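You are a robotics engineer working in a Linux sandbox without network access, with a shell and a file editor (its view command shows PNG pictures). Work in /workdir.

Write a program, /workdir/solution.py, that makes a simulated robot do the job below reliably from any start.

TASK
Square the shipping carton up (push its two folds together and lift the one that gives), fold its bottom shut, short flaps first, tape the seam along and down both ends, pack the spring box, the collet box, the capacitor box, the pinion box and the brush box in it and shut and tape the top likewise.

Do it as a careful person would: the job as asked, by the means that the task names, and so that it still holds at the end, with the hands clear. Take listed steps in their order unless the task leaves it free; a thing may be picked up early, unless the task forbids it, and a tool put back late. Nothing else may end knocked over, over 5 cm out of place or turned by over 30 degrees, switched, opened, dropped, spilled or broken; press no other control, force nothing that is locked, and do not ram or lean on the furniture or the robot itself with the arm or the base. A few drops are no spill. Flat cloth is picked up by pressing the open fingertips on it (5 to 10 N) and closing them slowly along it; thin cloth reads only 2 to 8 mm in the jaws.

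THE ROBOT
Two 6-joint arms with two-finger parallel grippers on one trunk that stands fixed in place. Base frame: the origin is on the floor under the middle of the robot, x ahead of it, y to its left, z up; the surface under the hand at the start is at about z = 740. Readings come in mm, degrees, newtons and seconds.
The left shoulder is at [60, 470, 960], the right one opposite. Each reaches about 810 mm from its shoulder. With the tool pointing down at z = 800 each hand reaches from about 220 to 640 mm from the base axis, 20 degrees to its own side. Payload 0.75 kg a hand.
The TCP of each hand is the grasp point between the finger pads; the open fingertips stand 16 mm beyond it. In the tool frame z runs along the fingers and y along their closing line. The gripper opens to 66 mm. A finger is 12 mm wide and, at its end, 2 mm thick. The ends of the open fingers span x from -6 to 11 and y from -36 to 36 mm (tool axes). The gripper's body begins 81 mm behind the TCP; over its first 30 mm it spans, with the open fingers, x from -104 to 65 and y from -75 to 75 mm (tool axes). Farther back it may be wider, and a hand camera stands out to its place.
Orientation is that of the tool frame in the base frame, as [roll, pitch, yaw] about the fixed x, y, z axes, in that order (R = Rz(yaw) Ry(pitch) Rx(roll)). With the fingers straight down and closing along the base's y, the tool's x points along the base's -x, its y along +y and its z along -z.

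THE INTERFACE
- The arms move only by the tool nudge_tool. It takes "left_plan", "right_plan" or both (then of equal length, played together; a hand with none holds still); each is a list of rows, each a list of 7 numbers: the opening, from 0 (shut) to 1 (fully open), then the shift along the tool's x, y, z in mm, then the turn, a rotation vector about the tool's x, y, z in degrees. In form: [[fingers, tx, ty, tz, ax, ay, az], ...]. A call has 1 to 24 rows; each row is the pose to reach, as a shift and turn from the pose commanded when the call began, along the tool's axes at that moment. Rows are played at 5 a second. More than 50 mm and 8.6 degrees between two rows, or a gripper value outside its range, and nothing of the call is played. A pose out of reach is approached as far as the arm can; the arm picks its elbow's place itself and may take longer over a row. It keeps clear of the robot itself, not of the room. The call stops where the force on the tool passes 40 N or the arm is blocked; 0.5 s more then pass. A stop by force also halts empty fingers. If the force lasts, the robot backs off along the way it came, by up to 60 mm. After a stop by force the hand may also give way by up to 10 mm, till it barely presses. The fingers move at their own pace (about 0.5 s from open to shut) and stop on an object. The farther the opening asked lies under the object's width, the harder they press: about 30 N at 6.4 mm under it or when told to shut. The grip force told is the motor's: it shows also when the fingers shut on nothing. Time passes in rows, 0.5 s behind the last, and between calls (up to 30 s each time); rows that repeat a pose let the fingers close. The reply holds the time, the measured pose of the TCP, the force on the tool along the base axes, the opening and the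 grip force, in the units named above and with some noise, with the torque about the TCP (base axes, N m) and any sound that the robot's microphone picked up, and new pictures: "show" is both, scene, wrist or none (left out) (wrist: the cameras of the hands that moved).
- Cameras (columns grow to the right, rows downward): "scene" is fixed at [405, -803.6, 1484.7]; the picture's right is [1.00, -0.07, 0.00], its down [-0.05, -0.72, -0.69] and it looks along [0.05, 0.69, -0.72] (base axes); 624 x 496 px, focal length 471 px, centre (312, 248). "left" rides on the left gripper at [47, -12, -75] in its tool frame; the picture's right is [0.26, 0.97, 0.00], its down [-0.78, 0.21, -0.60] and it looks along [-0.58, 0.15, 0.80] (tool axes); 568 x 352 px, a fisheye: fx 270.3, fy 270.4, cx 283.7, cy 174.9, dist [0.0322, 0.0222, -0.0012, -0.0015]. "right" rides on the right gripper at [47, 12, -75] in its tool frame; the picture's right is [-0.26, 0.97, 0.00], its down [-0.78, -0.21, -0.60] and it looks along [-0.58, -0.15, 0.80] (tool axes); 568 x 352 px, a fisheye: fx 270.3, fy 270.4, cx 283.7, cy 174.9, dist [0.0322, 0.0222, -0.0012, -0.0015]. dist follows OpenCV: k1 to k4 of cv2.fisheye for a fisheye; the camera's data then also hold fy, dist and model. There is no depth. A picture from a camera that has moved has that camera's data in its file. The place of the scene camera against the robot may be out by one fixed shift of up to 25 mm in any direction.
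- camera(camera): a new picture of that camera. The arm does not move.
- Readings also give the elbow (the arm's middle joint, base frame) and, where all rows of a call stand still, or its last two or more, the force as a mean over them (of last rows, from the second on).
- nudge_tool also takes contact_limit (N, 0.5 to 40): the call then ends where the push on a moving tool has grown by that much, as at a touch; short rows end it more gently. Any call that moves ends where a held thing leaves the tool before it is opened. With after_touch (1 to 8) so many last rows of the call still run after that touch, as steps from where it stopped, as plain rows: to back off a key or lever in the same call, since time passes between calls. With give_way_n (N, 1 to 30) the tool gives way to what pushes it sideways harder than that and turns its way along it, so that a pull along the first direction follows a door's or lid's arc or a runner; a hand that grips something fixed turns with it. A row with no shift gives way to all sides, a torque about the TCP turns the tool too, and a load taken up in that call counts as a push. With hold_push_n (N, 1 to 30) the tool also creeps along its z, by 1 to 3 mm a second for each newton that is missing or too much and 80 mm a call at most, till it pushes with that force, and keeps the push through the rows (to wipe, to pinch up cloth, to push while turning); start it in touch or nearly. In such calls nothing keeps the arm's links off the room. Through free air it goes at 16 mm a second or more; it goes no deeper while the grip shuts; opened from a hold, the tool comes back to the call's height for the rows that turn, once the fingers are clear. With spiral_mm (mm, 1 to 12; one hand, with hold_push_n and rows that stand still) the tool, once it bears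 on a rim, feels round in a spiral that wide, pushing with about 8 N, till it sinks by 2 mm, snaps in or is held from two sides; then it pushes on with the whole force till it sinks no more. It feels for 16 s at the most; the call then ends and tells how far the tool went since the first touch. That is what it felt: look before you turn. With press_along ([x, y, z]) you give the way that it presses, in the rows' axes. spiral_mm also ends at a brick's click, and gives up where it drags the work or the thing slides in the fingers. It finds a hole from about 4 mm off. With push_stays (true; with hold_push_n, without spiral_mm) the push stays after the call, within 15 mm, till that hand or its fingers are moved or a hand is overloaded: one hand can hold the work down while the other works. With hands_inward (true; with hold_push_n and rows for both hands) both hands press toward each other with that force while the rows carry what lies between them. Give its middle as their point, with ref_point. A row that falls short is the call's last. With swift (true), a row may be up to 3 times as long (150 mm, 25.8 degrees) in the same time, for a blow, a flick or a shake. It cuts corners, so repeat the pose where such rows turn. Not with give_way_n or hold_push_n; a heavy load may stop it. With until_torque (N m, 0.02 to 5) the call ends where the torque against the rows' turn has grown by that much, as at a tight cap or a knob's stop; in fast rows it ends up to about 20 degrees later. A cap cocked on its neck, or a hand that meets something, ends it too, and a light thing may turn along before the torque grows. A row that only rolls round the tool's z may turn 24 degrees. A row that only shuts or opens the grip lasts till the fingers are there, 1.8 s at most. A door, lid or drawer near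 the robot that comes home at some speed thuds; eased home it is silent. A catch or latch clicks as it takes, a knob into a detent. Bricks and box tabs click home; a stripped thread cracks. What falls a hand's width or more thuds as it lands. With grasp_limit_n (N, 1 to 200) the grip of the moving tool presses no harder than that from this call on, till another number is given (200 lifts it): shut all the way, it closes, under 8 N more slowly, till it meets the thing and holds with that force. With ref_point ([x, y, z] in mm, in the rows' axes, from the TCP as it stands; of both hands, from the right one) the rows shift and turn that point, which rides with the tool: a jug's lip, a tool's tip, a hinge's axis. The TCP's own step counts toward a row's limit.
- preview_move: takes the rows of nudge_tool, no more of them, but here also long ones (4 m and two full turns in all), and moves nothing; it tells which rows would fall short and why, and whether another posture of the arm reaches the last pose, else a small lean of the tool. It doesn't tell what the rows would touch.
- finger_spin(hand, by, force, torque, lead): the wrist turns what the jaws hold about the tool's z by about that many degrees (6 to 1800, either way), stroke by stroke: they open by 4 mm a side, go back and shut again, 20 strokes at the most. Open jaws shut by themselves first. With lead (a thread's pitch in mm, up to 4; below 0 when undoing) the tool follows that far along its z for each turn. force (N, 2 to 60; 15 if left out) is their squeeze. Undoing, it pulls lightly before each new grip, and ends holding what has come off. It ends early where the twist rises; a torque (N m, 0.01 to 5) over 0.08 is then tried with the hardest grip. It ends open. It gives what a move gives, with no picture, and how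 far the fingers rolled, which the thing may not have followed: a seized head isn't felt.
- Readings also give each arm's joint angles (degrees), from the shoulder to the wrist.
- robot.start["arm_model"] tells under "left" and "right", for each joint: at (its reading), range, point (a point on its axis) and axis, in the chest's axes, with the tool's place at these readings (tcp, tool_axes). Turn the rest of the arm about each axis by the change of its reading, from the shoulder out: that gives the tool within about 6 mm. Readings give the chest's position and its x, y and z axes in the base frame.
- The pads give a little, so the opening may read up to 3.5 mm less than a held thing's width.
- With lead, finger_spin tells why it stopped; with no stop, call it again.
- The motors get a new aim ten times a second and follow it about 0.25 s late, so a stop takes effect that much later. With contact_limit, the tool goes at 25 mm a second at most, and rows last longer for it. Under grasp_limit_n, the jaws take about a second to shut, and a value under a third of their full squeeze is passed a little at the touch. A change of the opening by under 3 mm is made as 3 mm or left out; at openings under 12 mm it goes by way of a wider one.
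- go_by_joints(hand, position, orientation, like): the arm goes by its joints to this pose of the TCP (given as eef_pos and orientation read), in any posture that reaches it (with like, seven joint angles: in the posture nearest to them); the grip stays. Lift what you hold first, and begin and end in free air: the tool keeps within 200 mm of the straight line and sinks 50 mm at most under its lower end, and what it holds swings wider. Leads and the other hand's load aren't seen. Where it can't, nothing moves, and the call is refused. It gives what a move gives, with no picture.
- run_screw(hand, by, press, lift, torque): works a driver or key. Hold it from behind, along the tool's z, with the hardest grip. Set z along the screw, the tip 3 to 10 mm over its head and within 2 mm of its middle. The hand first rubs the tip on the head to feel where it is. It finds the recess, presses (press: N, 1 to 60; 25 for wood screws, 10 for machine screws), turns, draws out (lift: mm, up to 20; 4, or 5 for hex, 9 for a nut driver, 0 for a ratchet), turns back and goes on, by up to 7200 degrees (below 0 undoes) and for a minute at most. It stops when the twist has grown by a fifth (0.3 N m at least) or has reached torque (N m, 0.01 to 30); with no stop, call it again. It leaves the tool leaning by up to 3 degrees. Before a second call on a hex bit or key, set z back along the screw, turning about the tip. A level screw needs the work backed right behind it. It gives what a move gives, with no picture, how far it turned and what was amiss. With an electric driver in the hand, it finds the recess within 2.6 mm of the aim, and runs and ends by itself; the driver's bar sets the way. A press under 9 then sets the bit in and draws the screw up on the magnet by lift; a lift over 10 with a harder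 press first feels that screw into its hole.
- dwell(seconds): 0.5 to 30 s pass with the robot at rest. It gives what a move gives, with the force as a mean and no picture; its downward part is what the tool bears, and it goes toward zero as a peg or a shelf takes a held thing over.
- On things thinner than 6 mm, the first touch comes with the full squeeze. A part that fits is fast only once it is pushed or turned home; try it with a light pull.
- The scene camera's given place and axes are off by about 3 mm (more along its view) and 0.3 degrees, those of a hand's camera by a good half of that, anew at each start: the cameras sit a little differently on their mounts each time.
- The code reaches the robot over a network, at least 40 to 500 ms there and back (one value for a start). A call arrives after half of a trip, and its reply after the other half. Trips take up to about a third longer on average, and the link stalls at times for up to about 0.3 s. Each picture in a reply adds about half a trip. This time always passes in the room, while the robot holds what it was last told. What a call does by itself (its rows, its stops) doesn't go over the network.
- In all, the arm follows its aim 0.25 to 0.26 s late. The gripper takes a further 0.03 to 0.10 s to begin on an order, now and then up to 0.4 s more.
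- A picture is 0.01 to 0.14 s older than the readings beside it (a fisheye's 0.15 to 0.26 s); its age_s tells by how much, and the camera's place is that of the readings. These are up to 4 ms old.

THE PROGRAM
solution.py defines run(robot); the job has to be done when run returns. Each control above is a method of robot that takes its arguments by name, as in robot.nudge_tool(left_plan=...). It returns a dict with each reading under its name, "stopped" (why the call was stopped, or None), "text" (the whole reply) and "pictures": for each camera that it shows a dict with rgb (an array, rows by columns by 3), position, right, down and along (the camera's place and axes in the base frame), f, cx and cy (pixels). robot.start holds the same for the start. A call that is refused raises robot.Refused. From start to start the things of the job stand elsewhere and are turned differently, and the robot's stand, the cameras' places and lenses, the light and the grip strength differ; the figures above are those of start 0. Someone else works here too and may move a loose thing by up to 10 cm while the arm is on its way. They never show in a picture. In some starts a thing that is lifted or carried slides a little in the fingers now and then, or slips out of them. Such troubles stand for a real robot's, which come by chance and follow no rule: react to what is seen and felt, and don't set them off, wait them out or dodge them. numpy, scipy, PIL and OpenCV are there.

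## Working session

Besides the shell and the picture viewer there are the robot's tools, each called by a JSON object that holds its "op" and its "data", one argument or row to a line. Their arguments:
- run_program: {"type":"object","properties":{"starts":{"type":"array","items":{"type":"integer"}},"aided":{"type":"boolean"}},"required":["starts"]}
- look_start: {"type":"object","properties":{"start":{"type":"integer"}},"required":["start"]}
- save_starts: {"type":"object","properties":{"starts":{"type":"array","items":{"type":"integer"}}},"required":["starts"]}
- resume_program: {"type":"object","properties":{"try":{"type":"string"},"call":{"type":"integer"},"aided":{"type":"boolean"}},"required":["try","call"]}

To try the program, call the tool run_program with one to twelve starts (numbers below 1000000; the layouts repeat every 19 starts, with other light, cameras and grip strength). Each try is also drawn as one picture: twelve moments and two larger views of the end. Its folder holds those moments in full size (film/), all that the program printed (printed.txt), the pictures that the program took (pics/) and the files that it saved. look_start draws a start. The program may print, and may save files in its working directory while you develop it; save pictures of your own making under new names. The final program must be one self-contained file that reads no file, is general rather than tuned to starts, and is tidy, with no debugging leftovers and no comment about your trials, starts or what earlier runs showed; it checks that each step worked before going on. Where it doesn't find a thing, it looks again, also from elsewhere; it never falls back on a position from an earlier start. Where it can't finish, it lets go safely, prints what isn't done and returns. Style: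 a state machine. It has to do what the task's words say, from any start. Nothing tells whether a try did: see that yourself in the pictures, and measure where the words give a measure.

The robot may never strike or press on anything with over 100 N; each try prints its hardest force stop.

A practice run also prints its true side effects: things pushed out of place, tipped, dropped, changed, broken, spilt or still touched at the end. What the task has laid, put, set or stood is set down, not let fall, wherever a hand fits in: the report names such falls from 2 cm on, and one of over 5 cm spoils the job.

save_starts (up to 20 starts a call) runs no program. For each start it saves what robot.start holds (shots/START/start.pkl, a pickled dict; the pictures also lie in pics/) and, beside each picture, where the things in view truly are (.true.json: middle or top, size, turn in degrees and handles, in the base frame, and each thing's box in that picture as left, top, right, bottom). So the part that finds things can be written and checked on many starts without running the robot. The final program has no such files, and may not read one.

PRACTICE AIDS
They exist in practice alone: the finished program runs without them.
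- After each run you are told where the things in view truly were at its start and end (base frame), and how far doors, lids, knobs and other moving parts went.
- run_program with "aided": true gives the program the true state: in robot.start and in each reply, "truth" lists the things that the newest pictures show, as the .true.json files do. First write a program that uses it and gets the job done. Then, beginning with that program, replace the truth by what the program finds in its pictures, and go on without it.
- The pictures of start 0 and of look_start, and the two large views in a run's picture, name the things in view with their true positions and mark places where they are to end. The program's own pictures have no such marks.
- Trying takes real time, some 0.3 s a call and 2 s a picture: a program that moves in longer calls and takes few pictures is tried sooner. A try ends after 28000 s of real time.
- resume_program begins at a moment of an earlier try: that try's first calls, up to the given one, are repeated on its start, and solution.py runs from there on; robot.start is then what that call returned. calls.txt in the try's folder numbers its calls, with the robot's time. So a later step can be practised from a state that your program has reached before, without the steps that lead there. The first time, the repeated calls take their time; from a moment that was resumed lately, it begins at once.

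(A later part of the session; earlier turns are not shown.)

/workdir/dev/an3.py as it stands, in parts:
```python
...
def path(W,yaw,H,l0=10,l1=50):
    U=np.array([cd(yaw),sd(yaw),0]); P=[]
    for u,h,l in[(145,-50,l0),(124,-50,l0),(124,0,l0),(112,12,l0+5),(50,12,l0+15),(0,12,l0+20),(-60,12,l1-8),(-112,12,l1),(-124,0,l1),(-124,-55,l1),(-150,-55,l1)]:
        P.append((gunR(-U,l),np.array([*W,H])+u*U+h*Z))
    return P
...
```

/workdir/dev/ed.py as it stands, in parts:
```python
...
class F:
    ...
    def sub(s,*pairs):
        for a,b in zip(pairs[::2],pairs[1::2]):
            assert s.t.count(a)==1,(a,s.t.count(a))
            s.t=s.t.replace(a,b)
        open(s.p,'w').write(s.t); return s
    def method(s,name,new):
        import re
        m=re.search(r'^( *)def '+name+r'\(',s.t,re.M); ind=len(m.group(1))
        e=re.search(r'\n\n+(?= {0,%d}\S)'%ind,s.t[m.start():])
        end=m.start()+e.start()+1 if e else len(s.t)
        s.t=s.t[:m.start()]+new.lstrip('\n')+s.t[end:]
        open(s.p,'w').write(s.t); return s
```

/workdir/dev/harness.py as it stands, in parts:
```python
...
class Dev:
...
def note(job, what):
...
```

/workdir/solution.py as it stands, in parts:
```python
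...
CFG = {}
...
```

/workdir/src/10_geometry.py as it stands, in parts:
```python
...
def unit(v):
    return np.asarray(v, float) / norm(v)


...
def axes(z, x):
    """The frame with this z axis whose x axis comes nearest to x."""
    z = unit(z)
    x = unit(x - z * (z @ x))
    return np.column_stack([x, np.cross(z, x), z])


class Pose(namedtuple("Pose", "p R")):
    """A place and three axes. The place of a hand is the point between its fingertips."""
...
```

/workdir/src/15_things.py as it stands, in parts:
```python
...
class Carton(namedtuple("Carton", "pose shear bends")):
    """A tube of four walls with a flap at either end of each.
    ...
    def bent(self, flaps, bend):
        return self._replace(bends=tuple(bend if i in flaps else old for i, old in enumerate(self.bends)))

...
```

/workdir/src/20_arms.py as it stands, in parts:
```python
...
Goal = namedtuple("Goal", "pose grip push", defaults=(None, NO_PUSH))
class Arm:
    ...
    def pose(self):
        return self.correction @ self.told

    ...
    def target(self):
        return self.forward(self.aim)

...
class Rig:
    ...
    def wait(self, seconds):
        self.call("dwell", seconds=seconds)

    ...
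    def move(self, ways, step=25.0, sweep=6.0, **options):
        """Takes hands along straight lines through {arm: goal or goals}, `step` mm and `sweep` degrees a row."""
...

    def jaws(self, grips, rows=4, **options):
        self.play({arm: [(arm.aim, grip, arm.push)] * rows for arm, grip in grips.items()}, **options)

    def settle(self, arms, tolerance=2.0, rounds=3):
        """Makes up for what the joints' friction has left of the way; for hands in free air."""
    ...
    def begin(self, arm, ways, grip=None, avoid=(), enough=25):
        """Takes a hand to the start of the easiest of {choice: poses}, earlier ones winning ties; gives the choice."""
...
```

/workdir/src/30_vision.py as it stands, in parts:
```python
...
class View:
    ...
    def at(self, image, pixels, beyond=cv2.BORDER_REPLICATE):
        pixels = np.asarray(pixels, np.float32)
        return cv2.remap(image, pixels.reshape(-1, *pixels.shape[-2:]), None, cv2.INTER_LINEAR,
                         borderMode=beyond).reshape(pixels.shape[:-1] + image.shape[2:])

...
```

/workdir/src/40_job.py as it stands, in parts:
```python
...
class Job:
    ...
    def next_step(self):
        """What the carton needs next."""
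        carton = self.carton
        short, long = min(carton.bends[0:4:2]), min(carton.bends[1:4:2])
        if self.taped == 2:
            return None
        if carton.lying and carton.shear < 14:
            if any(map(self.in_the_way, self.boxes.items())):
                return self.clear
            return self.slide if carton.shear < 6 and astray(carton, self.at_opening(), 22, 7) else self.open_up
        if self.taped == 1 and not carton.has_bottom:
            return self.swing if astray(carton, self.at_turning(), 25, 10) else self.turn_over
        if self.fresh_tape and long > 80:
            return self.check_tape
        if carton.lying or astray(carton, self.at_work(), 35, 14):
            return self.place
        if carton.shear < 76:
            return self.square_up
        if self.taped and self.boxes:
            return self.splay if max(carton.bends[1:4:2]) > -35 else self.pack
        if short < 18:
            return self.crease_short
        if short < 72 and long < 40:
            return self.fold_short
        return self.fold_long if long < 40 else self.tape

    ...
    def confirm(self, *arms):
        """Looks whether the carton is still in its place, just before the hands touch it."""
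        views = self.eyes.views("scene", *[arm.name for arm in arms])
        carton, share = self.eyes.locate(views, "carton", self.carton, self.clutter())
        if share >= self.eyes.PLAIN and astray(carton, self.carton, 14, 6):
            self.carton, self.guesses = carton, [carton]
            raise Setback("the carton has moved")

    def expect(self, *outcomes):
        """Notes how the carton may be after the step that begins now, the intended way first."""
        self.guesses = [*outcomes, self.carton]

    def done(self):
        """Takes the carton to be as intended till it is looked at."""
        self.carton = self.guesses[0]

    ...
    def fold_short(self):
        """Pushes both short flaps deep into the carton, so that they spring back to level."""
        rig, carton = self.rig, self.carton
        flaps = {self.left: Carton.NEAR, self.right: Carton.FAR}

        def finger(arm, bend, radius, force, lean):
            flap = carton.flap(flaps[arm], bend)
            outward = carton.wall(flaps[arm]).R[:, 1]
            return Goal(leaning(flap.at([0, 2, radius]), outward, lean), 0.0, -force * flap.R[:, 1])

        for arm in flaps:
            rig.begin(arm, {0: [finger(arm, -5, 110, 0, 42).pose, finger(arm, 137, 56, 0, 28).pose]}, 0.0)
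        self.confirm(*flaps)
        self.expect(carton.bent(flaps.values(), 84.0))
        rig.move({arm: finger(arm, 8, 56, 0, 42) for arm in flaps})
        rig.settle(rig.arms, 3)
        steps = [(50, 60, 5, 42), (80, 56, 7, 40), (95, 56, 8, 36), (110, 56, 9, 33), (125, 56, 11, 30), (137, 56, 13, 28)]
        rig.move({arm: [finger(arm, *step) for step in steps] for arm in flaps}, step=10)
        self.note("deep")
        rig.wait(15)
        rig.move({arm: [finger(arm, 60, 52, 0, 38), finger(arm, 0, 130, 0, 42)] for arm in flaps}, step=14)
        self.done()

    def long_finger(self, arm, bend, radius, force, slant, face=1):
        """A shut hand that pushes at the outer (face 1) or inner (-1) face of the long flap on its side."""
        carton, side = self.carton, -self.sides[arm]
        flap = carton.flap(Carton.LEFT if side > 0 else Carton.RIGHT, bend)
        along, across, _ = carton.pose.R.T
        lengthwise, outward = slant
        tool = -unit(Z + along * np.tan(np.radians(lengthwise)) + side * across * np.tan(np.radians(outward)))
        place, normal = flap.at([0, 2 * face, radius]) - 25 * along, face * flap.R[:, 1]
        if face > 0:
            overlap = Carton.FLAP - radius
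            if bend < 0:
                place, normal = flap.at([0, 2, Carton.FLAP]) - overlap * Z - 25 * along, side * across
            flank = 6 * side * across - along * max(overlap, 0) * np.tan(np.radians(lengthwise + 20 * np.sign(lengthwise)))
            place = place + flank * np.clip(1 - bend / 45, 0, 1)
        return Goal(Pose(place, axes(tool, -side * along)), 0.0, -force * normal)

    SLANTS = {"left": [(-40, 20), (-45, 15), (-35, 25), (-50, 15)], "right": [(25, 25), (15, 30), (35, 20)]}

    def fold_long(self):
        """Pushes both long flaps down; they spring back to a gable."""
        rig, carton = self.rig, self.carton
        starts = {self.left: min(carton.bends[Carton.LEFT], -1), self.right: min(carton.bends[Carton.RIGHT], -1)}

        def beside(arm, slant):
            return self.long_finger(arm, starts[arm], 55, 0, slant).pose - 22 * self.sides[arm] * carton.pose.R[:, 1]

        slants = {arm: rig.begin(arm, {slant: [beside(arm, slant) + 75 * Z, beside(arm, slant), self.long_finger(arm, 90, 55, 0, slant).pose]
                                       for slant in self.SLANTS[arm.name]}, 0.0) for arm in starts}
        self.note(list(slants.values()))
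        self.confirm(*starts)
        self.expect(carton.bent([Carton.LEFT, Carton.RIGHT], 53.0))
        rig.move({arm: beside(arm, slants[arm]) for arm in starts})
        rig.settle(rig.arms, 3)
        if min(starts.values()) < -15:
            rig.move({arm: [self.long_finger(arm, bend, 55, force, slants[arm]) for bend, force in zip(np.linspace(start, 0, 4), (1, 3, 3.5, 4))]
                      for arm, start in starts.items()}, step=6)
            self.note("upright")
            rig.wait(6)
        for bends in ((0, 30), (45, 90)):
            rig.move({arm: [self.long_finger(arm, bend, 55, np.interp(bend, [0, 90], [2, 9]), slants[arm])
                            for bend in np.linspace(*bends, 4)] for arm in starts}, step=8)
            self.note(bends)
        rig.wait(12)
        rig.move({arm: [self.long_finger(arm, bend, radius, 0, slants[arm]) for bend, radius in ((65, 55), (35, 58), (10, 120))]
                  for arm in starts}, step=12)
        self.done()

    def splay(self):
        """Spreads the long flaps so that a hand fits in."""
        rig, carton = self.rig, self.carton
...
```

```bash
cd /workdir && cat dev/harness.py dev/build.py dev/v.py dev/ed.py dev/exp.py
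```

```text
import pickle, sys, time
np.set_printoptions(suppress=True, precision=1, linewidth=200)
import builtins
LOG = open('log.txt', 'w', buffering=1)
def print(*a, **k):
    builtins.print(*a, **k, file=LOG); s = ' '.join(map(str, a))
    if not s.startswith(('#', '   ', '==')): builtins.print(s[:140])
class Counted:
    def __init__(s, robot, n=0): s._r, s.n, s.start, s.Refused, s.last, s.heard = robot, n, robot.start, robot.Refused, robot.start, []
    def __getattr__(s, name):
        if name.startswith('__'): raise AttributeError(name)
        def f(**kw):
            s.n += 1
            rep = getattr(s._r, name)(**kw)
            if 'left_eef_pos' in rep: s.last = rep
            for l in rep['text'].split('\n'):
                if 'heard' in l: s.heard.append(l.replace('heard: ', ''))
                if 'out of reach' in l or 'would meet' in l: print('!!', s.n, l[:160])
            if rep.get('stopped'): print('!! STOP', s.n, rep['stopped'][:160])
            return rep
        return f
def true_carton(T, expected):
    g = lambda n: T.get('shipping carton' + n)
    def fit(shear):
        c = Carton(Pose(np.zeros(3), np.eye(3)), shear, (0.0,) * 8); A, B = [], []
        for i, n in enumerate([' right', ' back', ' left', ' front']):
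            w = g(n + ' wall' if i < 3 else '')
            if w: A.append(c.wall(i).p); B.append(w['centre'])
            for j, e in enumerate([' bottom flap', ' top flap']):
                if g(n + e):
                    f = c.flap(i + 4 * j); A += [f.p, f.at([60, 0, 0])]; B += [g(n + e)['pivot'], np.array(g(n + e)['pivot']) + 60 * np.array(g(n + e)['axis'])]
        A, B = np.array(A), np.array(B); R = Rotation.align_vectors(B - B.mean(0), A - A.mean(0))[0].as_matrix(); p = B.mean(0) - R @ A.mean(0)
        return np.abs(A @ R.T + p - B).mean(), R, p
    if sum('carton' in n and 'inside' not in n for n in T) < 2: raise KeyError
    lw = g(' left wall') or g(' right wall')
    shear = lw['now'] if lw else optimize.minimize_scalar(lambda a: fit(a)[0], bounds=(1, 140)).x
    err, R, p = fit(shear)
    if err > 2: print('TRUTH FIT', err)
    names = [' right', ' back', ' left', ' front']; ends = [' bottom flap', ' top flap']
    if R[2, 2] < -0.7 or R[2, 2] < 0.5 and expected and R[:, 2] @ expected.pose.R[:, 2] < -0.5:
        R = R @ turn(X, 180); shear = 180 - shear; names = [' right', ' front', ' left', ' back']; ends = ends[::-1]
    old = expected.bends if expected else (0.0,) * 8
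    return Carton(Pose(p, R), shear, tuple(g(n + e)['now'] if g(n + e) else old[4 * j + i] for j, e in enumerate(ends) for i, n in enumerate(names)))
def show(c):
    tilt = np.degrees(np.arccos(np.clip(abs(c.pose.R[2]).max(), 0, 1)))
    return f"C{c.pose.p.round().astype(int)} y{c.yaw:.0f} t{tilt:.0f} w{c.shear:.0f} b" + '/'.join(f'{b:.0f}' for b in c.bends[:4])
class Dev:
    T, gauge, depth, job, state, n0, t0 = {}, np.zeros(3), 0, None, '', 0, time.time()
def truth_of(rep): return {t['name']: t for t in rep.get('truth', [])}
def true_gun(T, guess):
    t = T['red tape gun']; c, h = np.array(t['centre']), np.array(t['handles'][0])
    return Pose(c + Dev.gauge, axes(h - c, guess.R[:, 1]) @ axes(np.array([-94., -17, 0]), Y).T)
def gauged(T, expected):
    c = true_carton(T, expected); return c.moved(c.pose + Dev.gauge)
def versus(kind, thing, share):
    T = Dev.T
    if thing is None: return f'{kind} none'
    try:
        if kind == 'carton':
            c = gauged(T, thing)
            return f"{share:.2f} d{(thing.pose.p - c.pose.p).round().astype(int)} y{wrap(thing.yaw - c.yaw, 180):.0f} w{thing.shear - c.shear:.0f} b" + '/'.join(f'{a - b:.0f}' for a, b in zip(thing.bends[:4], c.bends)) + '  ' + show(c)
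        t = T['red tape gun' if kind == 'gun' else kind + ' box']
        return f"{kind[:3]} {share:.2f} d{(thing.pose.p - t['centre'] - Dev.gauge).round().astype(int)} y{wrap(azimuth(thing.pose.R[:, 0]) - t['yaw'], 360 if kind == 'gun' else 90):.0f}"
    except Exception as e: return f'{kind[:3]} {share:.2f} at {thing.pose.p.round()} ?'
def logged(name, text):
    inner = getattr(Eyes, name)
    def f(s, *a, **k):
        Dev.depth += 1; t = time.process_time()
        try: r = inner(s, *a, **k)
        finally: Dev.depth -= 1
        if not Dev.depth: print(f'   {name}', text(s, a, r), f'{time.process_time() - t:.0f}s' * (time.process_time() - t > 3))
        return r
    setattr(Eyes, name, f)
def log_held(s, a, r):
    hand = s.rig.right.pose; out = f'{r[1]:.2f} hold{r[0].p.round()} s{azimuth([r[0].R[0, 2], -r[0].R[2, 2]]):.0f}'
    if 'red tape gun' in Dev.T:
        g = hand @ r[0].inverse(); out += f' roller error {g.R.T @ (g.at(Gun.ROLLER) - true_gun(Dev.T, g).at(Gun.ROLLER))}'
    return out
def log_calibrate(s, a, r):
    if 'shipping carton' in Dev.flat: Dev.gauge = r.pose.p - true_carton(Dev.flat, r).pose.p
    return f'gauge {Dev.gauge} ' + ' '.join(f'{x.offsets} {x.base}' for x in s.rig.arms)
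logged('carton', lambda s, a, r: versus('carton', *r))
for _n in ('locate', 'find', 'refine'): logged(_n, lambda s, a, r: versus(a[1], *r))
logged('free_places', lambda s, a, r: f'{len(r)} {r.min(0)[:2]} {r.max(0)[:2]}')
logged('held_gun', log_held); logged('calibrate', log_calibrate); logged('tape_is_whole', lambda s, a, r: r)
def plain(v):
    if isinstance(v, (Pose, Carton, Box, Gun)): return (type(v).__name__, *[plain(u) for u in v])
    if isinstance(v, dict): return {k: plain(u) for k, u in v.items()}
    return [plain(u) for u in v] if isinstance(v, list) else v
def views(s, *names):
    out, pics, T = [], {}, {}
    for name in names:
        rep = s.rig.call('camera', camera=name); pics[name] = picture = dict(rep['pictures'][name]); T.update(truth_of(rep))
        view = View(name, picture, s.arms[name].correction if name in s.arms else s.scene_correction, s.rig.arms)
        view.table = s.table[name]; out.append(view)
    Dev.T = T = {**truth_of(s.rig.robot.last), **T}; job = Dev.job
    if Dev.state == 'survey': Dev.flat = {**getattr(Dev, 'flat', {}), **T}
    if CFG.get('rec', '1') == '1':
        for p in pics.values(): p['rgb'] = cv2.imencode('.png', np.asarray(p['rgb'])[:, :, ::-1])[1].tobytes()
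        pickle.dump(dict(state=Dev.state, caller=sys._getframe(1).f_code.co_name, pics=pics, truth=T, gauge=Dev.gauge, table=s.table, scene=plain(s.scene_correction),
                         last={k: v for k, v in s.rig.robot.last.items() if k not in ('pictures', 'truth', 'text')}, calib=[(a.offsets, a.base) for a in s.rig.arms],
                         **{k: plain(getattr(job, k)) for k in ('carton', 'guesses', 'boxes', 'gun', 'gun_hold', 'taped')}), open(f'rec_{s.rig.robot.n:04d}.pkl', 'wb'))
    return out
Eyes.views = views
class Stop(BaseException): pass
def note(job, what):
    rig = job.rig
    if callable(what):
        Dev.state = name = what.__name__; job.tries[name] -= 1; save(job, name); job.tries[name] += 1
        if name != 'inspect': print(f"== #{rig.robot.n} t={rig.robot.last['clock']:.0f} r={time.time() - Dev.t0:.0f} {name}")
        if name == CFG.get('stop') and rig.robot.n > Dev.n0:
            Dev.stops = getattr(Dev, 'stops', 0) + 1
            if Dev.stops > int(CFG.get('after', 0)): raise Stop
        return
    out = f'#{rig.robot.n} {what} '
    out += ' '.join(f"{a.name[0]}{(a.pose.p - a.target.p).round().astype(int)}o{a.opening:.0f}" for a in rig.arms if np.abs(a.aim - job.PARKED).max() > 1 and a.name[0] in CFG.get('arms', 'lr'))
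    T = truth_of(rig.robot.last)
    try: c = gauged(T, job.carton); out += ' ' + show(c) * (show(c) != getattr(Dev, 'shown', '')); Dev.shown = show(c)
    except Exception as e: c = None
    if job.gun_hold is not None and c and 'red tape gun' in T:
        g = c.lid.inverse() @ true_gun(T, job.right.pose @ job.gun_hold.inverse())
        out += f" roller{g.at(Gun.ROLLER).round().astype(int)} lean{azimuth([-g.R[2, 0], g.R[0, 0]]):.0f}"
        h = (c.lid @ g).inverse() @ job.right.pose; out += f" hold{h.p.round().astype(int)} s{azimuth([h.R[0, 2], -h.R[2, 2]]):.0f}"
    if isinstance(what, tuple) and what[1:2] and str(what[1]) + ' box' in T and c and what[0] == 'down':
        t = T[what[1] + ' box']; out += f" box{c.pose.local(t['centre'] + Dev.gauge).round().astype(int)} y{wrap(t['yaw'] - c.yaw, 90):.0f} t{t.get('tilt')}"
    for name in CFG.get('snap', '').split(',') if CFG.get('snap') and Dev.state in CFG.get('snapin', Dev.state) else []:
        cv2.imwrite(f'snap_{rig.robot.n:04d}_{name}.png', np.asarray(rig.call('camera', camera=name)['pictures'][name]['rgb'])[:, :, ::-1])
    print(out, *[h[:40] for h in rig.robot.heard]); rig.robot.heard.clear()
Job.note = note
def save(job, name):
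    rig = job.rig; robot, obs = rig.robot, rig.obstacles; rig.robot = rig.obstacles = None
    pickle.dump((job, Dev.gauge), open(f'ck_{robot.n:04d}_{name}.pkl', 'wb')); rig.robot, rig.obstacles = robot, obs
class Loader(pickle.Unpickler):
    def find_class(s, m, n): return globals()[n] if n in globals() and not m.startswith(('numpy', 'scipy', 'builtins', 'collections')) else super().find_class(m, n)
def run(robot):
    import types
    m = sys.modules.get(Job.__module__)
    if m is None or getattr(m, 'Job', None) is not Job:
        m = sys.modules[Job.__module__] = types.ModuleType(Job.__module__); m.__dict__.update(globals())
    Dev.t0 = time.time()
    if 'resume' in CFG:
        Dev.n0 = int(CFG['resume'].split('/')[-1].split('_')[1])
        job, Dev.gauge = Loader(open(CFG['resume'], 'rb')).load(); job.rig.robot = Counted(robot, Dev.n0)
        job.rig.obstacles = lambda: job.clutter() + (job.carton.blocks() if job.carton else [])
        fresh = Job(types.SimpleNamespace(start={**robot.start, 'pictures': {'scene': {'position': [0, 0, 0]}}})); job.__dict__ = {**fresh.__dict__, **job.__dict__}; job.eyes.__dict__ = {**fresh.eyes.__dict__, **job.eyes.__dict__}
        job.rig.__dict__ = {**fresh.rig.__dict__, **job.rig.__dict__}
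        for a in job.rig.arms: a.__dict__ = {**Arm(a.name, robot.start).__dict__, **a.__dict__}
    else: job = Job(Counted(robot))
    Dev.job = job
    try: globals()[CFG['at']](job) if 'at' in CFG else job.run()
    except Stop: pass
    print('\n' * 0 + f'end r={time.time() - Dev.t0:.0f} cpu={time.process_time():.0f}')
"""build.py [final] | build.py dev [key=value ...]   keys: resume=RUN:STATE[#n] stop=STATE truth=0/1"""
import sys,glob,pickle,os
src=''.join(open(f).read() for f in sorted(glob.glob('/workdir/src/*.py')))
a=sys.argv[1:]
if a and a[0]=='dev':
    cfg=dict(x.split('=',1) for x in a[1:])
    if 'resume' in cfg:
        run,name=cfg['resume'].split(':'); run=glob.glob(f'/workdir/runs/{run}*')[0]
        fs=sorted(glob.glob(f'{run}/ck_*_{name}.pkl')) or sorted(glob.glob(f'{run}/ck_{name}_*.pkl'))
        cfg['resume']=fs[int(cfg.get('nth',0))]; print('try',run[9:],'call',int(os.path.basename(cfg['resume']).split('_')[1]))
    src+='\n\nCFG = '+repr(cfg)+'\n'+open('/workdir/dev/harness.py').read()
    if cfg.get('at','').startswith('exp'): src+='\n'+open('/workdir/dev/exp.py').read()
open('/workdir/solution.py','w').write(src)
compile(src,'solution.py','exec')
"""offline vision helpers"""
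import sys,glob,pickle,json,time
exec(compile(''.join(open(f).read() for f in sorted(glob.glob('/workdir/src/*.py'))),'src','exec'))
np.set_printoptions(suppress=True, precision=1, linewidth=200)
def truth(s):
    T={}
    for c in('scene','left','right'):
        for t in json.load(open(f'/workdir/shots/{s}/pics/000_{c}.true.json'))['things']: T[t['name']]=t
    return T
def overlay(view,rgb,things,s=2,covers=()):
    im=cv2.resize(np.ascontiguousarray(rgb[:,:,::-1]),None,fx=s,fy=s,interpolation=cv2.INTER_CUBIC)
    m=cv2.resize(view.clear,None,fx=s,fy=s,interpolation=cv2.INTER_NEAREST)<0.5
    im[m]=im[m]*0.8+np.array([35,0,20])
    for kind,thing in things:
        e=edges_in(view,kind,thing.blocks(),covers)
        ok=contrasts(view,kind,e,2).max(1)>0.3
        for p,o,k in zip(e.pixel,e.outline,ok):
            cv2.circle(im,(((p+0.5)*s-0.5)*16).astype(int),18,((0,255,0) if o else (255,160,0)) if k else ((0,0,255) if o else (255,0,255)),-1,cv2.LINE_AA,4)
    return im
I=upright(np.zeros(3),0)
def sheet(ims,cols,name='/tmp/m.png',scale=1.0):
    h,w=max(i.shape[0] for i in ims),max(i.shape[1] for i in ims)
    ims=[cv2.copyMakeBorder(i,0,h-i.shape[0],0,w-i.shape[1],cv2.BORDER_CONSTANT) for i in ims]
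    while len(ims)%cols: ims.append(ims[0]*0)
    o=np.vstack([np.hstack(ims[i:i+cols]) for i in range(0,len(ims),cols)])
    cv2.imwrite(name,cv2.resize(o,None,fx=scale,fy=scale,interpolation=cv2.INTER_AREA))
class Plain(namedtuple('Plain','pose half')):
    def blocks(s): return [Block(s.pose,s.half)]
def flat_truth(T):
    t=T['shipping carton']; R=axes(-turn(Z,t['yaw'])@Y,heading(t['yaw']))
    return Carton(Pose(np.array(t['centre'])+R@[75,4.6,0],R),2.0,(0.0,)*8)
h=open('/workdir/dev/harness.py').read(); exec(h[h.index('def true_carton'):h.index('class Dev')])
def unplain(v):
    if isinstance(v,tuple) and v and isinstance(v[0],str): return globals()[v[0]](*[unplain(u) for u in v[1:]])
    if isinstance(v,dict): return {k:unplain(u) for k,u in v.items()}
    return [unplain(u) for u in v] if isinstance(v,list) else v
class Rec: pass
def load(f):
    r=Rec(); r.__dict__=pickle.load(open(f,'rb')); r.n=int(f[-8:-4]); r.name=f.split('/')[-2]+':%d'%r.n
    for k in('carton','guesses','boxes','gun','gun_hold','scene'): setattr(r,k,unplain(getattr(r,k)))
    r.arms=[Arm(n,r.last) for n in('left','right')]
    for a,c in zip(r.arms,r.calib): a.calibrate(*c)
    r.E=Eyes.__new__(Eyes); r.E.arms={a.name:a for a in r.arms}; r.views=[]
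    for n,p in r.pics.items():
        p['rgb']=cv2.imdecode(np.frombuffer(p['rgb'],np.uint8),1)[:,:,::-1]
        v=View(n,p,r.scene if n=='scene' else r.E.arms[n].correction,r.arms); v.table=r.table[n]; v.rgb=p['rgb']; r.views.append(v)
    r.covers=[b.blocks()[0] for b in r.boxes.values()]+(r.gun.bulk() if r.gun and r.gun_hold is None else [])
    def true(e=None):
        c=true_carton(r.truth,e or (r.guesses or [r.carton])[0]); return c.moved(c.pose+r.gauge)
    r.true=true
    return r
def recs(run,caller=None,state=None):
    for f in sorted(glob.glob(f'/workdir/runs/{run}*/rec_*.pkl')):
        d=pickle.load(open(f,'rb'))
        if (caller is None or d.get('caller') in caller.split(',')) and (state is None or d.get('state') in state.split(',')): yield load(f)
def rec(run,n): return load(glob.glob(f'/workdir/runs/{run}*/rec_{n:04d}.pkl')[0])
"""helpers for scripted edits"""
class F:
    def __init__(s,name):
        import glob; s.p=glob.glob(f'/workdir/src/{name}*.py')[0] if name[0].isdigit() else name; s.t=open(s.p).read()
    def sub(s,*pairs):
        for a,b in zip(pairs[::2],pairs[1::2]):
            assert s.t.count(a)==1,(a,s.t.count(a))
            s.t=s.t.replace(a,b)
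        open(s.p,'w').write(s.t); return s
    def method(s,name,new):
        import re
        m=re.search(r'^( *)def '+name+r'\(',s.t,re.M); ind=len(m.group(1))
        e=re.search(r'\n\n+(?= {0,%d}\S)'%ind,s.t[m.start():])
        end=m.start()+e.start()+1 if e else len(s.t)
        s.t=s.t[:m.start()]+new.lstrip('\n')+s.t[end:]
        open(s.p,'w').write(s.t); return s
def peering(place, target, roll=0.0):
    sight = unit(target - place)
    R = axes(sight, -unit(sight * [1, 1, 0])) @ turn(Z, roll) @ turn(Y, 22)
    return Pose(place + R @ [-47, 0, 91], R)
def exp(job):
    rig = job.rig; job.park(*rig.arms); job.look(); job.gun = job.eyes.gun(); job.park(rig.right); c = job.carton.pose.p
    record(job, 'flat', ('scene',))
    for arm, s in ((job.left, 1), (job.right, -1)):
        t = c + [0, 50, 0] * np.array(s > 0)
        for (x, y, z, roll) in ((400, 150, 1120, 0), (220, 200, 1080, 0), (300, 100, 1000, 50), (300, 100, 1000, -50), (480, 220, 1000, 0), (430, 60, 1050, 110), (430, 60, 1050, -110), (350, 30, 1050, 180), (330, 150, 950, 0), (400, 150, 1120, 0)):
            p = np.array([x, y if s > 0 else -y - 250, z], float); pose = peering(p, t, roll)
            try:
                rig.begin(arm, {0: [arm.within_reach(pose)]}, 1.0); record(job, 'flat', (arm.name,))
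            except Setback as e: print(arm.name, p, roll, e)
        job.park(arm)
```

```bash
cd /workdir && cat runs/090_start0/log.txt | cut -c1-170 | sed -n 1,140p
```

```text
== #0 t=0 r=0 survey
   locate 0.97 d[6 6 0] y-0 w-0 b0/0/0/0  C[ 464 -317  747] y-56 t1 w2 b-0/0/0/0 
   locate 0.97 d[6 5 0] y-0 w-0 b0/0/0/0  C[ 464 -317  747] y-56 t1 w2 b-0/0/0/0 
   calibrate gauge [-6.2 -1.2  0.3] [-0.3  0.1 -0.4  2.3  0.9  4.8] [ 2.4  3.2 -0.2] [ 0.   0.2 -0.2 -0.3  2.  -3. ] [-1.2 -2.3  0. ] 
== #37 t=102 r=62 seek
   find gun 0.95 d[ 1 -2  0] y-0 
   find spr 0.96 d[ 0 -1  0] y-0 
   find col 0.96 d[ 5 -2  0] y1 
   find cap 0.95 d[0 0 0] y4 
   find pin 0.95 d[2 1 0] y-0 
   find bru 0.95 d[1 0 0] y0 
   free_places 942 [ 255. -450.] [585. 255.] 
== #45 t=116 r=73 clear
   locate cap 0.92 d[ 2 -1  0] y-0 
#52 ('picked', 'capacitor', (0, 0, 0)) l[-1  1 -2]o44 C[ 457 -318  747] y-56 t0 w2 b-0/0/0/0
#59 ('down', 'capacitor') l[-1  0 -1]o44 C[ 457 -318  746] y-56 t0 w2 b-0/0/0/0 box[-490   11 -272] y-34 t1
   locate cap 0.92 d[ 7 -1  0] y-0 
== #65 t=162 r=100 clear
   locate spr 0.91 d[ 4 -4  0] y0 
#73 ('picked', 'spring', (2, 35, -12)) l[2 0 2]o39 C[ 457 -318  747] y-56 t0 w2 b0/0/0/0
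#81 ('down', 'spring') l[1 0 5]o39 C[ 458 -318  747] y-56 t1 w2 b-0/0/0/0 box[-451    3 -360] y6 t3
   locate spr 0.91 d[ 3 -2  0] y0 
== #87 t=217 r=130 clear
   locate bru 0.90 d[ 1 -1  0] y-0 
#95 ('picked', 'brush', (0, -24, 0)) l[ 1 -3  1]o35 C[ 457 -318  747] y-56 t0 w2 b0/0/0/0
#103 ('down', 'brush') l[0 0 2]o35 C[ 457 -318  746] y-56 t0 w2 b-0/0/0/0 box[-542    6 -166] y-34 t0
   locate bru 0.90 d[7 0 0] y-0 
== #109 t=265 r=156 slide
   locate 0.98 d[0 0 0] y-0 w0 b0/0/0/0  C[ 457 -318  747] y-56 t0 w2 b-0/0/0/0 
#116 [(10, -1)] r[-4  0  2]o66 C[ 457 -318  747] y-56 t0 w2 b-0/0/0/0
#117 dragged r[ 0 -1  2]o66 C[ 469 -189  747] y-54 t0 w2 b0/0/0/0
   carton 0.99 d[0 0 0] y-0 w0 b0/0/0/-0  C[ 469 -189  747] y-54 t0 w2 b0/0/0/0 
== #123 t=293 r=172 slide
   locate 0.96 d[-1  0  0] y-0 w0 b0/0/0/-0  C[ 469 -189  747] y-54 t0 w2 b0/0/0/0 
#130 [(28, -1), (10, -1)] l[-1  2  1]o0 r[-1 -1  1]o0 
#131 dragged l[4 4 0]o0 r[-1  1  2]o0 C[ 471 -189  747] y-80 t0 w2 b0/0/0/0
   carton 0.98 d[0 0 0] y-0 w0 b0/0/0/-0  C[ 470 -189  747] y-81 t0 w2 b0/0/0/0 
== #137 t=321 r=188 open_up
   locate 0.95 d[ 0 -1  0] y-0 w0 b0/0/0/-0  C[ 470 -189  747] y-81 t0 w2 b0/0/0/0 
#145 ('down', 407) l[-1  2 -1]o4 r[-2 -1 -1]o13 C[ 470 -189  746] y-81 t0 w2 b0/0/0/0
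#146 ('touch', -3) l[-4 -3  0]o3 r[0 1 0]o13 C[ 469 -187  746] y-81 t0 w2 b0/0/0/0
#147 ('touch', -4) l[ 0 -1  0]o2 r[0 0 0]o13 C[ 469 -188  746] y-81 t0 w2 b0/0/0/0
#148 ('pushed', -9) l[0 0 0]o1 r[ 0 -8  0]o11 C[ 468 -186  760] y-81 t0 w12 b0/0/0/0
#149 ('45', -50) l[ 0  1 -1]o1 r[ 4 -9  2]o24 C[ 466 -162  801] y-80 t0 w49 b0/0/0/0
#150 95 l[0 0 0]o3 r[ 15 -29  -4]o23 C[ 465 -153  827] y-80 t0 w120 b0/0/0/0
#152 let go l[0 0 0]o3 r[0 0 0]o24 C[ 460 -173  817] y-82 t9 w57 b0/0/0/0
   carton 0.95 d[1 0 0] y-0 w-1 b-1/0/0/-3  C[ 470 -247  812] y-78 t0 w66 b0/0/0/0 
== #159 t=378 r=226 place
   locate 0.97 d[1 0 0] y-0 w-1 b-0/-1/-0/-3  C[ 470 -247  812] y-78 t0 w66 b0/0/0/0 
#163 (25, -40, -55, 1) r[1 1 3]o66 C[ 470 -247  812] y-78 t0 w66 b0/0/0/0
#164 around r[1 1 3]o66 
#166 pinched r[ 2 -2  0]o3 C[ 444 -246  842] y-83 t20 w53 b0/-4/-1/0
#168 carried r[ 0 -1  5]o2 C[ 454 -169  880] y-45 t5 w71 b0/-1/-1/0
   carton 0.85 d[3 2 0] y-1 w1 b1/4/-1/-2  C[ 453 -169  864] y-46 t0 w71 b0/-0/-1/0 
== #177 t=420 r=254 square_up
#181 [(50, 1), (0, 1)] l[-2  0  8]o37 r[ 0 -3  3]o36 C[ 453 -168  864] y-46 t0 w71 b0/-0/-1/0
   locate 0.87 d[2 2 0] y-1 w0 b-0/0/-1/-1  C[ 453 -168  864] y-46 t0 w71 b0/-0/-1/0 
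#189 pinched l[ 2 -1 10]o2 r[-1  0  1]o3 C[ 456 -164  865] y-46 t0 w72 b0/4/-0/-0
#190 90 l[ 1  1 -6]o2 r[-3  1 -2]o2 C[ 447 -150  871] y-44 t5 w88 b0/1/-1/4
#191 138 l[-2 -1 -6]o2 r[ 2 -1 -5]o3 C[ 389 -131  869] y-45 t5 w135 b-2/-2/-1/6
#192 held l[-4 -1 -6]o2 r[ 0  0 -5]o3 C[ 388 -131  869] y-45 t6 w135 b-2/-2/-1/6
#193 down l[0 0 8]o3 r[1 0 0]o3 C[ 447 -156  863] y-44 t1 w85 b-2/4/-1/-1
   carton 0.84 d[3 0 0] y-1 w1 b1/3/-1/-1  C[ 443 -149  864] y-48 t0 w85 b-1/1/-1/-1 
== #201 t=490 r=307 crease_short
#204 (24, 0, -1) r[-2 -1  6]o47 C[ 443 -149  864] y-48 t0 w85 b-1/1/-1/-1
   locate 0.85 d[2 1 0] y0 w0 b1/2/-1/-1  C[ 443 -149  864] y-48 t0 w85 b-1/1/-1/-1 
#209 rolled r[ 0 -2  1]o2 C[ 442 -152  864] y-48 t0 w86 b-1/1/54/-1
   carton 0.84 d[3 1 0] y-1 w1 b1/3/4/-2  C[ 444 -150  864] y-48 t0 w86 b-1/1/31/-1 
== #219 t=541 r=341 crease_short
#221 (-24, 8, 1) r[-2 -1  5]o47 C[ 444 -150  864] y-48 t0 w86 b-1/1/31/-1
   locate 0.87 d[2 2 0] y-0 w1 b-1/-0/-2/-1  C[ 444 -150  864] y-48 t0 w86 b-1/1/31/-1 
#226 rolled r[-3  3  0]o2 C[ 443 -151  864] y-48 t0 w86 b56/-2/31/-1
   carton 0.83 d[3 1 0] y-1 w1 b2/3/3/-2  C[ 445 -152  864] y-47 t0 w85 b31/-2/30/-1 
== #235 t=588 r=375 fold_short
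   locate 0.87 d[1 1 0] y0 w1 b0/0/-1/-1  C[ 445 -152  864] y-47 t0 w85 b31/-2/30/-1 
#244 deep l[14  1 32]o0 r[11 -6 11]o0 C[ 457 -150  864] y-49 t0 w90 b144/5/110/-4
   carton 0.83 d[3 1 0] y-1 w1 b-0/2/2/-1  C[ 443 -154  864] y-51 t0 w87 b87/1/68/-2 
== #252 t=640 r=414 fold_short
   locate 0.82 d[1 1 0] y0 w0 b-1/-0/-1/-1  C[ 443 -154  864] y-51 t0 w87 b87/1/68/-2 
#261 deep l[ 6  3 11]o0 r[14 -1 26]o0 C[ 458 -150  863] y-51 t0 w87 b122/10/142/-7
   carton 0.83 d[2 0 0] y-1 w1 b-1/1/-1/-1  C[ 439 -141  864] y-53 t0 w87 b92/1/90/-2 
== #269 t=692 r=459 fold_long
#272 [(-50, 15), (25, 25)] l[1 0 8]o0 r[-1  0  1]o0 C[ 439 -141  864] y-53 t0 w87 b92/1/90/-2
   locate 0.88 d[1 0 0] y-1 w1 b-1/0/1/1  C[ 439 -141  864] y-53 t0 w87 b92/1/90/-2 
#278 (0, 30) l[23 16 -6]o0 r[-7  2  1]o0 C[ 443 -124  864] y-45 t0 w91 b87/17/85/20
#279 (45, 90) l[30 20 14]o0 r[-4 -2  1]o0 C[ 425 -148  863] y-41 t0 w92 b90/13/90/90
   carton 0.83 d[2 2 0] y-1 w1 b-1/1/2/-6  C[ 416 -161  864] y-38 t0 w90 b88/5/87/53 
== #286 t=742 r=504 fold_long
#289 [(-50, 15), (25, 25)] l[-1 -1  9]o0 r[-1  0  2]o0 C[ 416 -161  864] y-38 t0 w90 b88/5/87/53
   locate 0.88 d[1 1 0] y-1 w1 b-1/1/1/-4  C[ 416 -161  864] y-38 t0 w90 b88/5/87/53 
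#294 (0, 30) l[-16 -10  -9]o0 r[1 1 0]o0 C[ 383 -185  864] y-26 t0 w90 b88/5/87/53
#295 (45, 90) l[-8 -5 15]o0 r[-3 -1 -5]o0 C[ 372 -202  864] y-23 t0 w90 b89/4/89/72
   carton 0.96 d[2 0 0] y-0 w1 b-1/-0/0/1  C[ 373 -198  864] y-24 t0 w89 b87/4/88/53 
== #303 t=792 r=545 place
#307 [(32, -1), (40, -1)] l[2 0 5]o66 r[0 0 5]o66 C[ 373 -198  864] y-24 t0 w89 b87/4/88/53
   locate 0.89 d[2 3 0] y-1 w1 b-1/-1/1/-1  C[ 373 -198  864] y-24 t0 w89 b87/4/88/53 
#311 22 l[1 0 5]o66 r[1 0 4]o66 
#312 0 l[ 0 -1  8]o66 r[-2  6  1]o66 C[ 374 -195  864] y-23 t0 w89 b87/4/88/53
#313 0 l[-7 -7  8]o66 r[-2  4  0]o66 C[ 439 -160  864] y-41 t0 w88 b86/4/89/53
#314 25 l[-1 -1 -2]o66 r[-2  0 -1]o66 
   carton 0.89 d[2 1 0] y-1 w1 b-1/1/1/2  C[ 439 -160  864] y-41 t0 w88 b86/4/89/53 
== #320 t=830 r=575 fold_long
#324 [(-50, 15), (25, 25)] l[ 0  1 10]o0 r[0 0 0]o0 
   locate 0.92 d[1 1 0] y-1 w1 b-0/0/1/-3  C[ 439 -160  864] y-41 t0 w88 b86/4/89/53 
#331 (0, 30) l[-17 -10 -19]o0 r[0 2 1]o0 C[ 401 -184  864] y-30 t0 w88 b86/5/88/53
#332 (45, 90) l[-8 -5 15]o0 r[-2 -1 -6]o0 C[ 390 -199  864] y-28 t0 w88 b88/4/89/69
   carton 0.81 d[2 1 0] y-0 w1 b-0/42/1/2  C[ 393 -193  864] y-29 t0 w88 b87/5/89/53 
== #340 t=882 r=614 place
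#344 [(32, -1), (40, -1)] l[-1  0  7]o66 r[0 1 4]o66 C[ 393 -193  864] y-29 t0 w88 b87/5/89/53
   locate 0.82 d[2 2 0] y-1 w2 b-0/23/0/-0  C[ 393 -193  864] y-29 t0 w88 b87/5/89/53 
#348 22 l[-2 -2  6]o66 r[0 0 3]o66 
#349 0 l[-1 -1  8]o66 r[-1  4  1]o66 C[ 394 -190  864] y-29 t0 w88 b87/5/89/53
#350 0 l[-5 -5  8]o66 r[1 1 1]o66 C[ 442 -161  864] y-42 t0 w88 b87/5/89/53
#351 25 l[ 0 -1 -2]o66 r[-1  0 -1]o66 C[ 441 -160  864] y-43 t0 w88 b87/5/89/53
   carton 0.89 d[2 1 0] y-1 w1 b-1/1/1/1  C[ 441 -160  864] y-43 t0 w88 b87/5/89/53 
== #357 t=919 r=645 fold_long
#361 [(-50, 15), (25, 25)] l[-1  1 10]o0 r[0 0 1]o0 
   locate 0.92 d[1 1 0] y-1 w1 b-0/0/1/-4  C[ 441 -160  864] y-43 t0 w88 b87/5/89/53 
#369 (0, 30) l[-17 -10 -18]o0 r[2 0 1]o0 C[ 401 -182  864] y-31 t0 w88 b86/5/88/53
#370 (45, 90) l[-8 -5 16]o0 r[-3 -1 -5]o0 C[ 389 -197  864] y-30 t0 w88 b88/5/89/69
   carton 0.80 d[2 2 0] y-1 w1 b-0/35/2/1  C[ 391 -192  864] y-30 t0 w88 b87/5/88/53 
== #378 t=973 r=687 place
#382 [(40, -1), (40, -1)] l[1 0 6]o66 r[-1  0  4]o66 C[ 391 -192  864] y-30 t0 w88 b87/5/88/53
   locate 0.93 d[1 2 0] y-0 w2 b-1/4/0/-1  C[ 391 -192  864] y-30 t0 w88 b87/5/88/53 
#386 22 l[1 0 6]o66 r[0 0 4]o66 
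#387 0 l[-1 -2  7]o66 r[-2  4  1]o66 C[ 390 -188  864] y-30 t0 w88 b87/5/88/53
#388 0 l[-7 -5  8]o66 r[-1  4  1]o66 C[ 440 -159  864] y-42 t0 w88 b86/5/89/53
#389 25 l[-1  0 -2]o66 r[-1  0  0]o66 
   carton 0.91 d[2 1 0] y-1 w1 b-0/1/1/1  C[ 440 -159  864] y-42 t0 w88 b86/5/89/53 
== #395 t=1009 r=714 fold_long
#399 [(-50, 15), (25, 25)] l[-1  0 11]o0 r[0 0 1]o0 
   locate 0.92 d[0 1 0] y-1 w1 b-0/0/1/-4  C[ 440 -159  864] y-42 t0 w88 b86/5/89/53 
#405 (0, 30) l[-8 -8 -1]o0 r[1 1 1]o0 C[ 394 -167  864] y-39 t0 w90 b87/9/87/52
#406 (45, 90) l[-7 -6 12]o0 r[-3 -4 -6]o0 C[ 361 -185  864] y-30 t0 w91 b90/10/86/54
   carton 0.96 d[3 1 0] y-1 w2 b-1/-0/2/1  C[ 360 -186  864] y-30 t0 w91 b88/5/86/53 
== #414 t=1061 r=751 place
#418 [(32, -1), (40, -1)] l[ 0 -1  5]o66 r[0 0 3]o66 C[ 360 -186  864] y-30 t0 w91 b88/5/86/53
   locate 0.92 d[2 2 0] y-0 w1 b-1/2/0/-1  C[ 360 -186  864] y-30 t0 w91 b88/5/86/53 
#422 22 l[ 0 -1  6]o66 r[ 1 -1  4]o66 
#423 0 l[ 0 -2  8]o66 r[-1  4  3]o66 C[ 361 -182  864] y-30 t0 w91 b88/5/86/52
```

```bash
cd /workdir && cat > /tmp/e.py <<'EOF'
import sys; sys.path.insert(0,'/workdir/dev')
from ed import F
F('20').sub('''    def jaws(self, grips''','''    def insist(self, stages, most=9.0):
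        """Takes hands through stages {arm: goal}; a hand that falls behind pushes up to `most` harder than its goal says."""
        extra = dict.fromkeys(stages[0], 0.0)
        for goals in stages:
            for _ in range(3):
                self.move({arm: goal._replace(push=goal.push + extra[arm] * unit(goal.push)) for arm, goal in goals.items()}, step=8)
                lags = {arm: (arm.target.p - arm.pose.p) @ unit(goal.push) for arm, goal in goals.items()}
                self.note(np.array(list(extra.values())))
                extra = {arm: np.clip(extra[arm] + 0.2 * lag, -2, most) for arm, lag in lags.items()}
                if max(lags.values()) < 6:
                    break

    def jaws(self, grips''')
f=F('40')
f.sub('''        steps = [(50, 60, 5, 42), (80, 56, 7, 40), (95, 56, 8, 36), (110, 56, 9, 33), (125, 56, 11, 30), (137, 56, 13, 28)]
''','''        steps = eval(CFG.get("steps", "[(50, 58, 5, 42), (80, 50, 8, 45), (95, 46, 10, 48), (110, 46, 11.5, 48), (125, 46, 13.5, 42), (137, 46, 15.5, 36)]"))
''','finger(arm, 137, 56, 0, 28).pose]','finger(arm, 137, 46, 0, 36).pose]','if short < 72 and long < 40','if short < 77 and long < 40')
f.method('long_finger','''
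    def long_finger(self, arm, bend, radius, force, slant, face=1):
        """A shut hand that pushes at the outer (face 1) or inner (-1) face of the long flap on its side."""
        carton, side = self.carton, -self.sides[arm]
        flap = carton.flap(Carton.LEFT if side > 0 else Carton.RIGHT, bend)
        along, across, _ = carton.pose.R.T
        lengthwise, outward = slant
        tool = -unit(Z + along * np.tan(np.radians(lengthwise)) + side * across * np.tan(np.radians(outward)))
        place, normal = flap.at([0, 4 * face, radius]), face * flap.R[:, 1]
        if face > 0 > bend:
            place, normal = flap.at([0, 4, Carton.FLAP]) - (Carton.FLAP - radius) * Z, side * across
        return Goal(Pose(place - 25 * along, axes(tool, -side * along)), 0.0, -force * normal)
''')
f.sub('''SLANTS = {"left": [(-40, 20), (-45, 15), (-35, 25), (-50, 15)], "right": [(25, 25), (15, 30), (35, 20)]}''',
'''SLANTS = {"left": [(-42, 38), (-48, 40), (-53, 42)], "right": [(15, 32), (25, 35), (35, 35)]}''')
f.method('fold_long','''
    def fold_long(self):
        """Pushes both long flaps down; they spring back to a gable. A flap that is down already is held down first."""
        rig, carton = self.rig, self.carton
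        starts = {self.left: carton.bends[Carton.LEFT], self.right: carton.bends[Carton.RIGHT]}
        holding = [arm for arm in starts if starts[arm] > 40 > min(starts.values())]

        def beside(arm, slant):
            touch = self.long_finger(arm, starts[arm], 58, 1, slant)
            return touch.pose - 22 * touch.push

        def pushing(arm, bend):
            if arm in holding:
                return self.long_finger(arm, 90, 62, 16, slants[arm])
            return self.long_finger(arm, max(bend, starts[arm]), 58, np.interp(bend - starts[arm], [0, 20, 90], [2, 5, 8]), slants[arm])

        slants = {arm: rig.begin(arm, {slant: [beside(arm, slant) + 75 * Z, beside(arm, slant), self.long_finger(arm, 90, 58, 0, slant).pose]
                                       for slant in self.SLANTS[arm.name]}, 0.0, enough=10) for arm in starts}
        self.note(list(slants.values()))
        self.confirm(*starts)
        self.expect(carton.bent([Carton.LEFT, Carton.RIGHT], 53.0))
        rig.move({arm: beside(arm, slants[arm]) for arm in starts})
        rig.settle(rig.arms, 3)
        for arm in holding:
            rig.move({arm: [self.long_finger(arm, 70, 60, 4, slants[arm]), pushing(arm, 90)]}, step=8)
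        rig.insist([{arm: pushing(arm, bend) for arm in starts} for bend in np.arange(90, min(starts.values()), -12)[::-1]])
        rig.wait(12)
        rig.move({arm: [self.long_finger(arm, bend, radius, 0, slants[arm]) for bend, radius in ((65, 55), (35, 58), (10, 120))]
                  for arm in starts}, step=12)
        self.done()
''')
h=F('/workdir/dev/harness.py')
h.sub("Job.note = note\n","Job.note = note\nRig.note = lambda s, what: note(Dev.job, what)\n")
EOF
python /tmp/e.py && python dev/build.py dev resume=090_start0:fold_short stop=take_gun
```

```text
try runs/090_start0 call 235
```

{"op": "resume_program", "data": {
  "try": "runs/090_start0",
  "call": 235,
  "aided": true
}}

```text
start 0: the program ran to its end; ended at 898 s after 148 calls; force stops 0; side effects: none; picture: runs/091_start0/film.png
truly, at the start (base frame, mm): shipping carton middle [422.0, -254.0, 742.0], turned -56.0 degrees; spring box middle [583.0, 19.0, 753.0], turned 175.0 degrees; shipping carton inside top [387.0, -278.0, 818.0], turned -56.0 degrees; collet box middle [509.0, 152.0, 755.0], turned 123.0 degrees; capacitor box middle [377.0, 64.0, 756.0], turned 170.0 degrees; pinion box middle [358.0, 172.0, 758.0], turned -117.0 degrees; brush box middle [491.0, -15.0, 752.0], turned 129.0 degrees; shipping carton left bottom flap middle [334.0, -271.0, 748.0], turned to 0.0 degrees (shut 90.0, open 0.0); shipping carton front bottom flap middle [350.0, -302.0, 742.0], turned to 0.0 degrees (shut 90.0, open 0.0); shipping carton left wall middle [402.0, -225.0, 748.0], turned to 2.0 degrees (shut 90.0, open 0.0); shipping carton left top flap middle [471.0, -179.0, 748.0], turned to 0.0 degrees (shut 90.0, open 0.0); shipping carton front top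 flap middle [494.0, -206.0, 742.0], turned to 0.0 degrees (shut 90.0, open 0.0); shipping carton back bottom flap middle [433.0, -427.0, 751.0], turned to 0.0 degrees (shut 90.0, open 0.0); shipping carton back wall middle [505.0, -379.0, 751.0], turned to 178.0 degrees (shut 90.0, open 0.0); shipping carton right bottom flap middle [456.0, -454.0, 744.0], turned to -0.0 degrees (shut 90.0, open 0.0); shipping carton right wall middle [524.0, -408.0, 744.0], turned to 2.0 degrees (shut 90.0, open 0.0)
truly, at the end (base frame, mm): shipping carton middle [395.0, -214.0, 864.0], turned -42.0 degrees; spring box middle [513.0, 258.0, 753.0], turned 40.0 degrees; collet box middle [509.0, 152.0, 755.0], turned 123.0 degrees; capacitor box middle [416.0, 242.0, 756.0], turned 0.0 degrees; pinion box middle [358.0, 172.0, 758.0], turned -117.0 degrees; brush box middle [300.0, 226.0, 752.0], turned 0.0 degrees; shipping carton front bottom flap middle [415.0, -191.0, 935.0], turned to 52.5 degrees (shut 90.0, open 0.0); shipping carton left bottom flap middle [392.0, -110.0, 909.0], turned to 88.3 degrees (shut 90.0, open 0.0); shipping carton back bottom flap middle [480.0, -125.0, 935.0], turned to 52.5 degrees (shut 90.0, open 0.0); shipping carton left wall middle [364.0, -84.0, 864.0], turned to 88.4 degrees (shut 90.0, open 0.0); shipping carton right bottom flap middle [503.0, -206.0, 909.0], turned to 88.3 degrees (shut 90.0, open 0.0); shipping carton front top flap middle [395.0, -214.0, 778.0], turned to 0.9 degrees (shut 90.0, open 0.0); shipping carton right wall middle [531.0, -232.0, 864.0], turned to 88.4 degrees (shut 90.0, open 0.0); shipping carton back wall middle [500.0, -102.0, 864.0], turned to 91.6 degrees (shut 90.0, open 0.0); shipping carton left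 top flap middle [364.0, -84.0, 782.0], turned to 0.0 degrees (shut 90.0, open 0.0); shipping carton right top flap middle [531.0, -232.0, 782.0], turned to 0.1 degrees (shut 90.0, open 0.0)
truly, parts that move: shipping carton left bottom flap turns from 90 (shut) to 0 (open) degrees: 0 at the start, -1.3 to 133 on the way, 88.3 at the end; shipping carton front bottom flap turns from 90 (shut) to 0 (open) degrees: 0 at the start, -1.5 to 90.3 on the way, 52.5 at the end; shipping carton left wall turns from 90 (shut) to 0 (open) degrees: 2 at the start, 2 to 135 on the way, 88.4 at the end; shipping carton left top flap turns from 90 (shut) to 0 (open) degrees: 0 at the start, 0 to 0 on the way, 0 at the end; shipping carton front top flap turns from 90 (shut) to 0 (open) degrees: 0 at the start, -4.8 to 12.2 on the way, 0.9 at the end; shipping carton back bottom flap turns from 90 (shut) to 0 (open) degrees: 0 at the start, -4.2 to 90.3 on the way, 52.5 at the end; shipping carton back wall turns from 90 (shut) to 0 (open) degrees: 178 at the start, 45 to 178 on the way, 91.6 at the end; shipping carton right bottom flap turns from 90 (shut) to 0 (open) degrees: -0 at the start, -2.4 to 134.8 on the way, 88.3 at the end
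!! STOP 268 stopped in row 3 (left hand): the arm was blocked (hand on something outside); the commanded pose is now the measured one
fold_long: stopped in row 3 (left hand): the arm was blocked (hand on something outside); the commanded pose is now the measured one
!! STOP 293 stopped in row 4 (left hand): the arm was blocked (hand on something outside); the commanded pose is now the measured one
fold_long: stopped in row 4 (left hand): the arm was blocked (hand on something outside); the commanded pose is now the measured one
!! STOP 330 stopped in row 4 (left hand): the arm was blocked (hand on something outside); the commanded pose is now the measured one
fold_long: stopped in row 4 (left hand): the arm was blocked (hand on something outside); the commanded pose is now the measured one
end r=199 cpu=6
```

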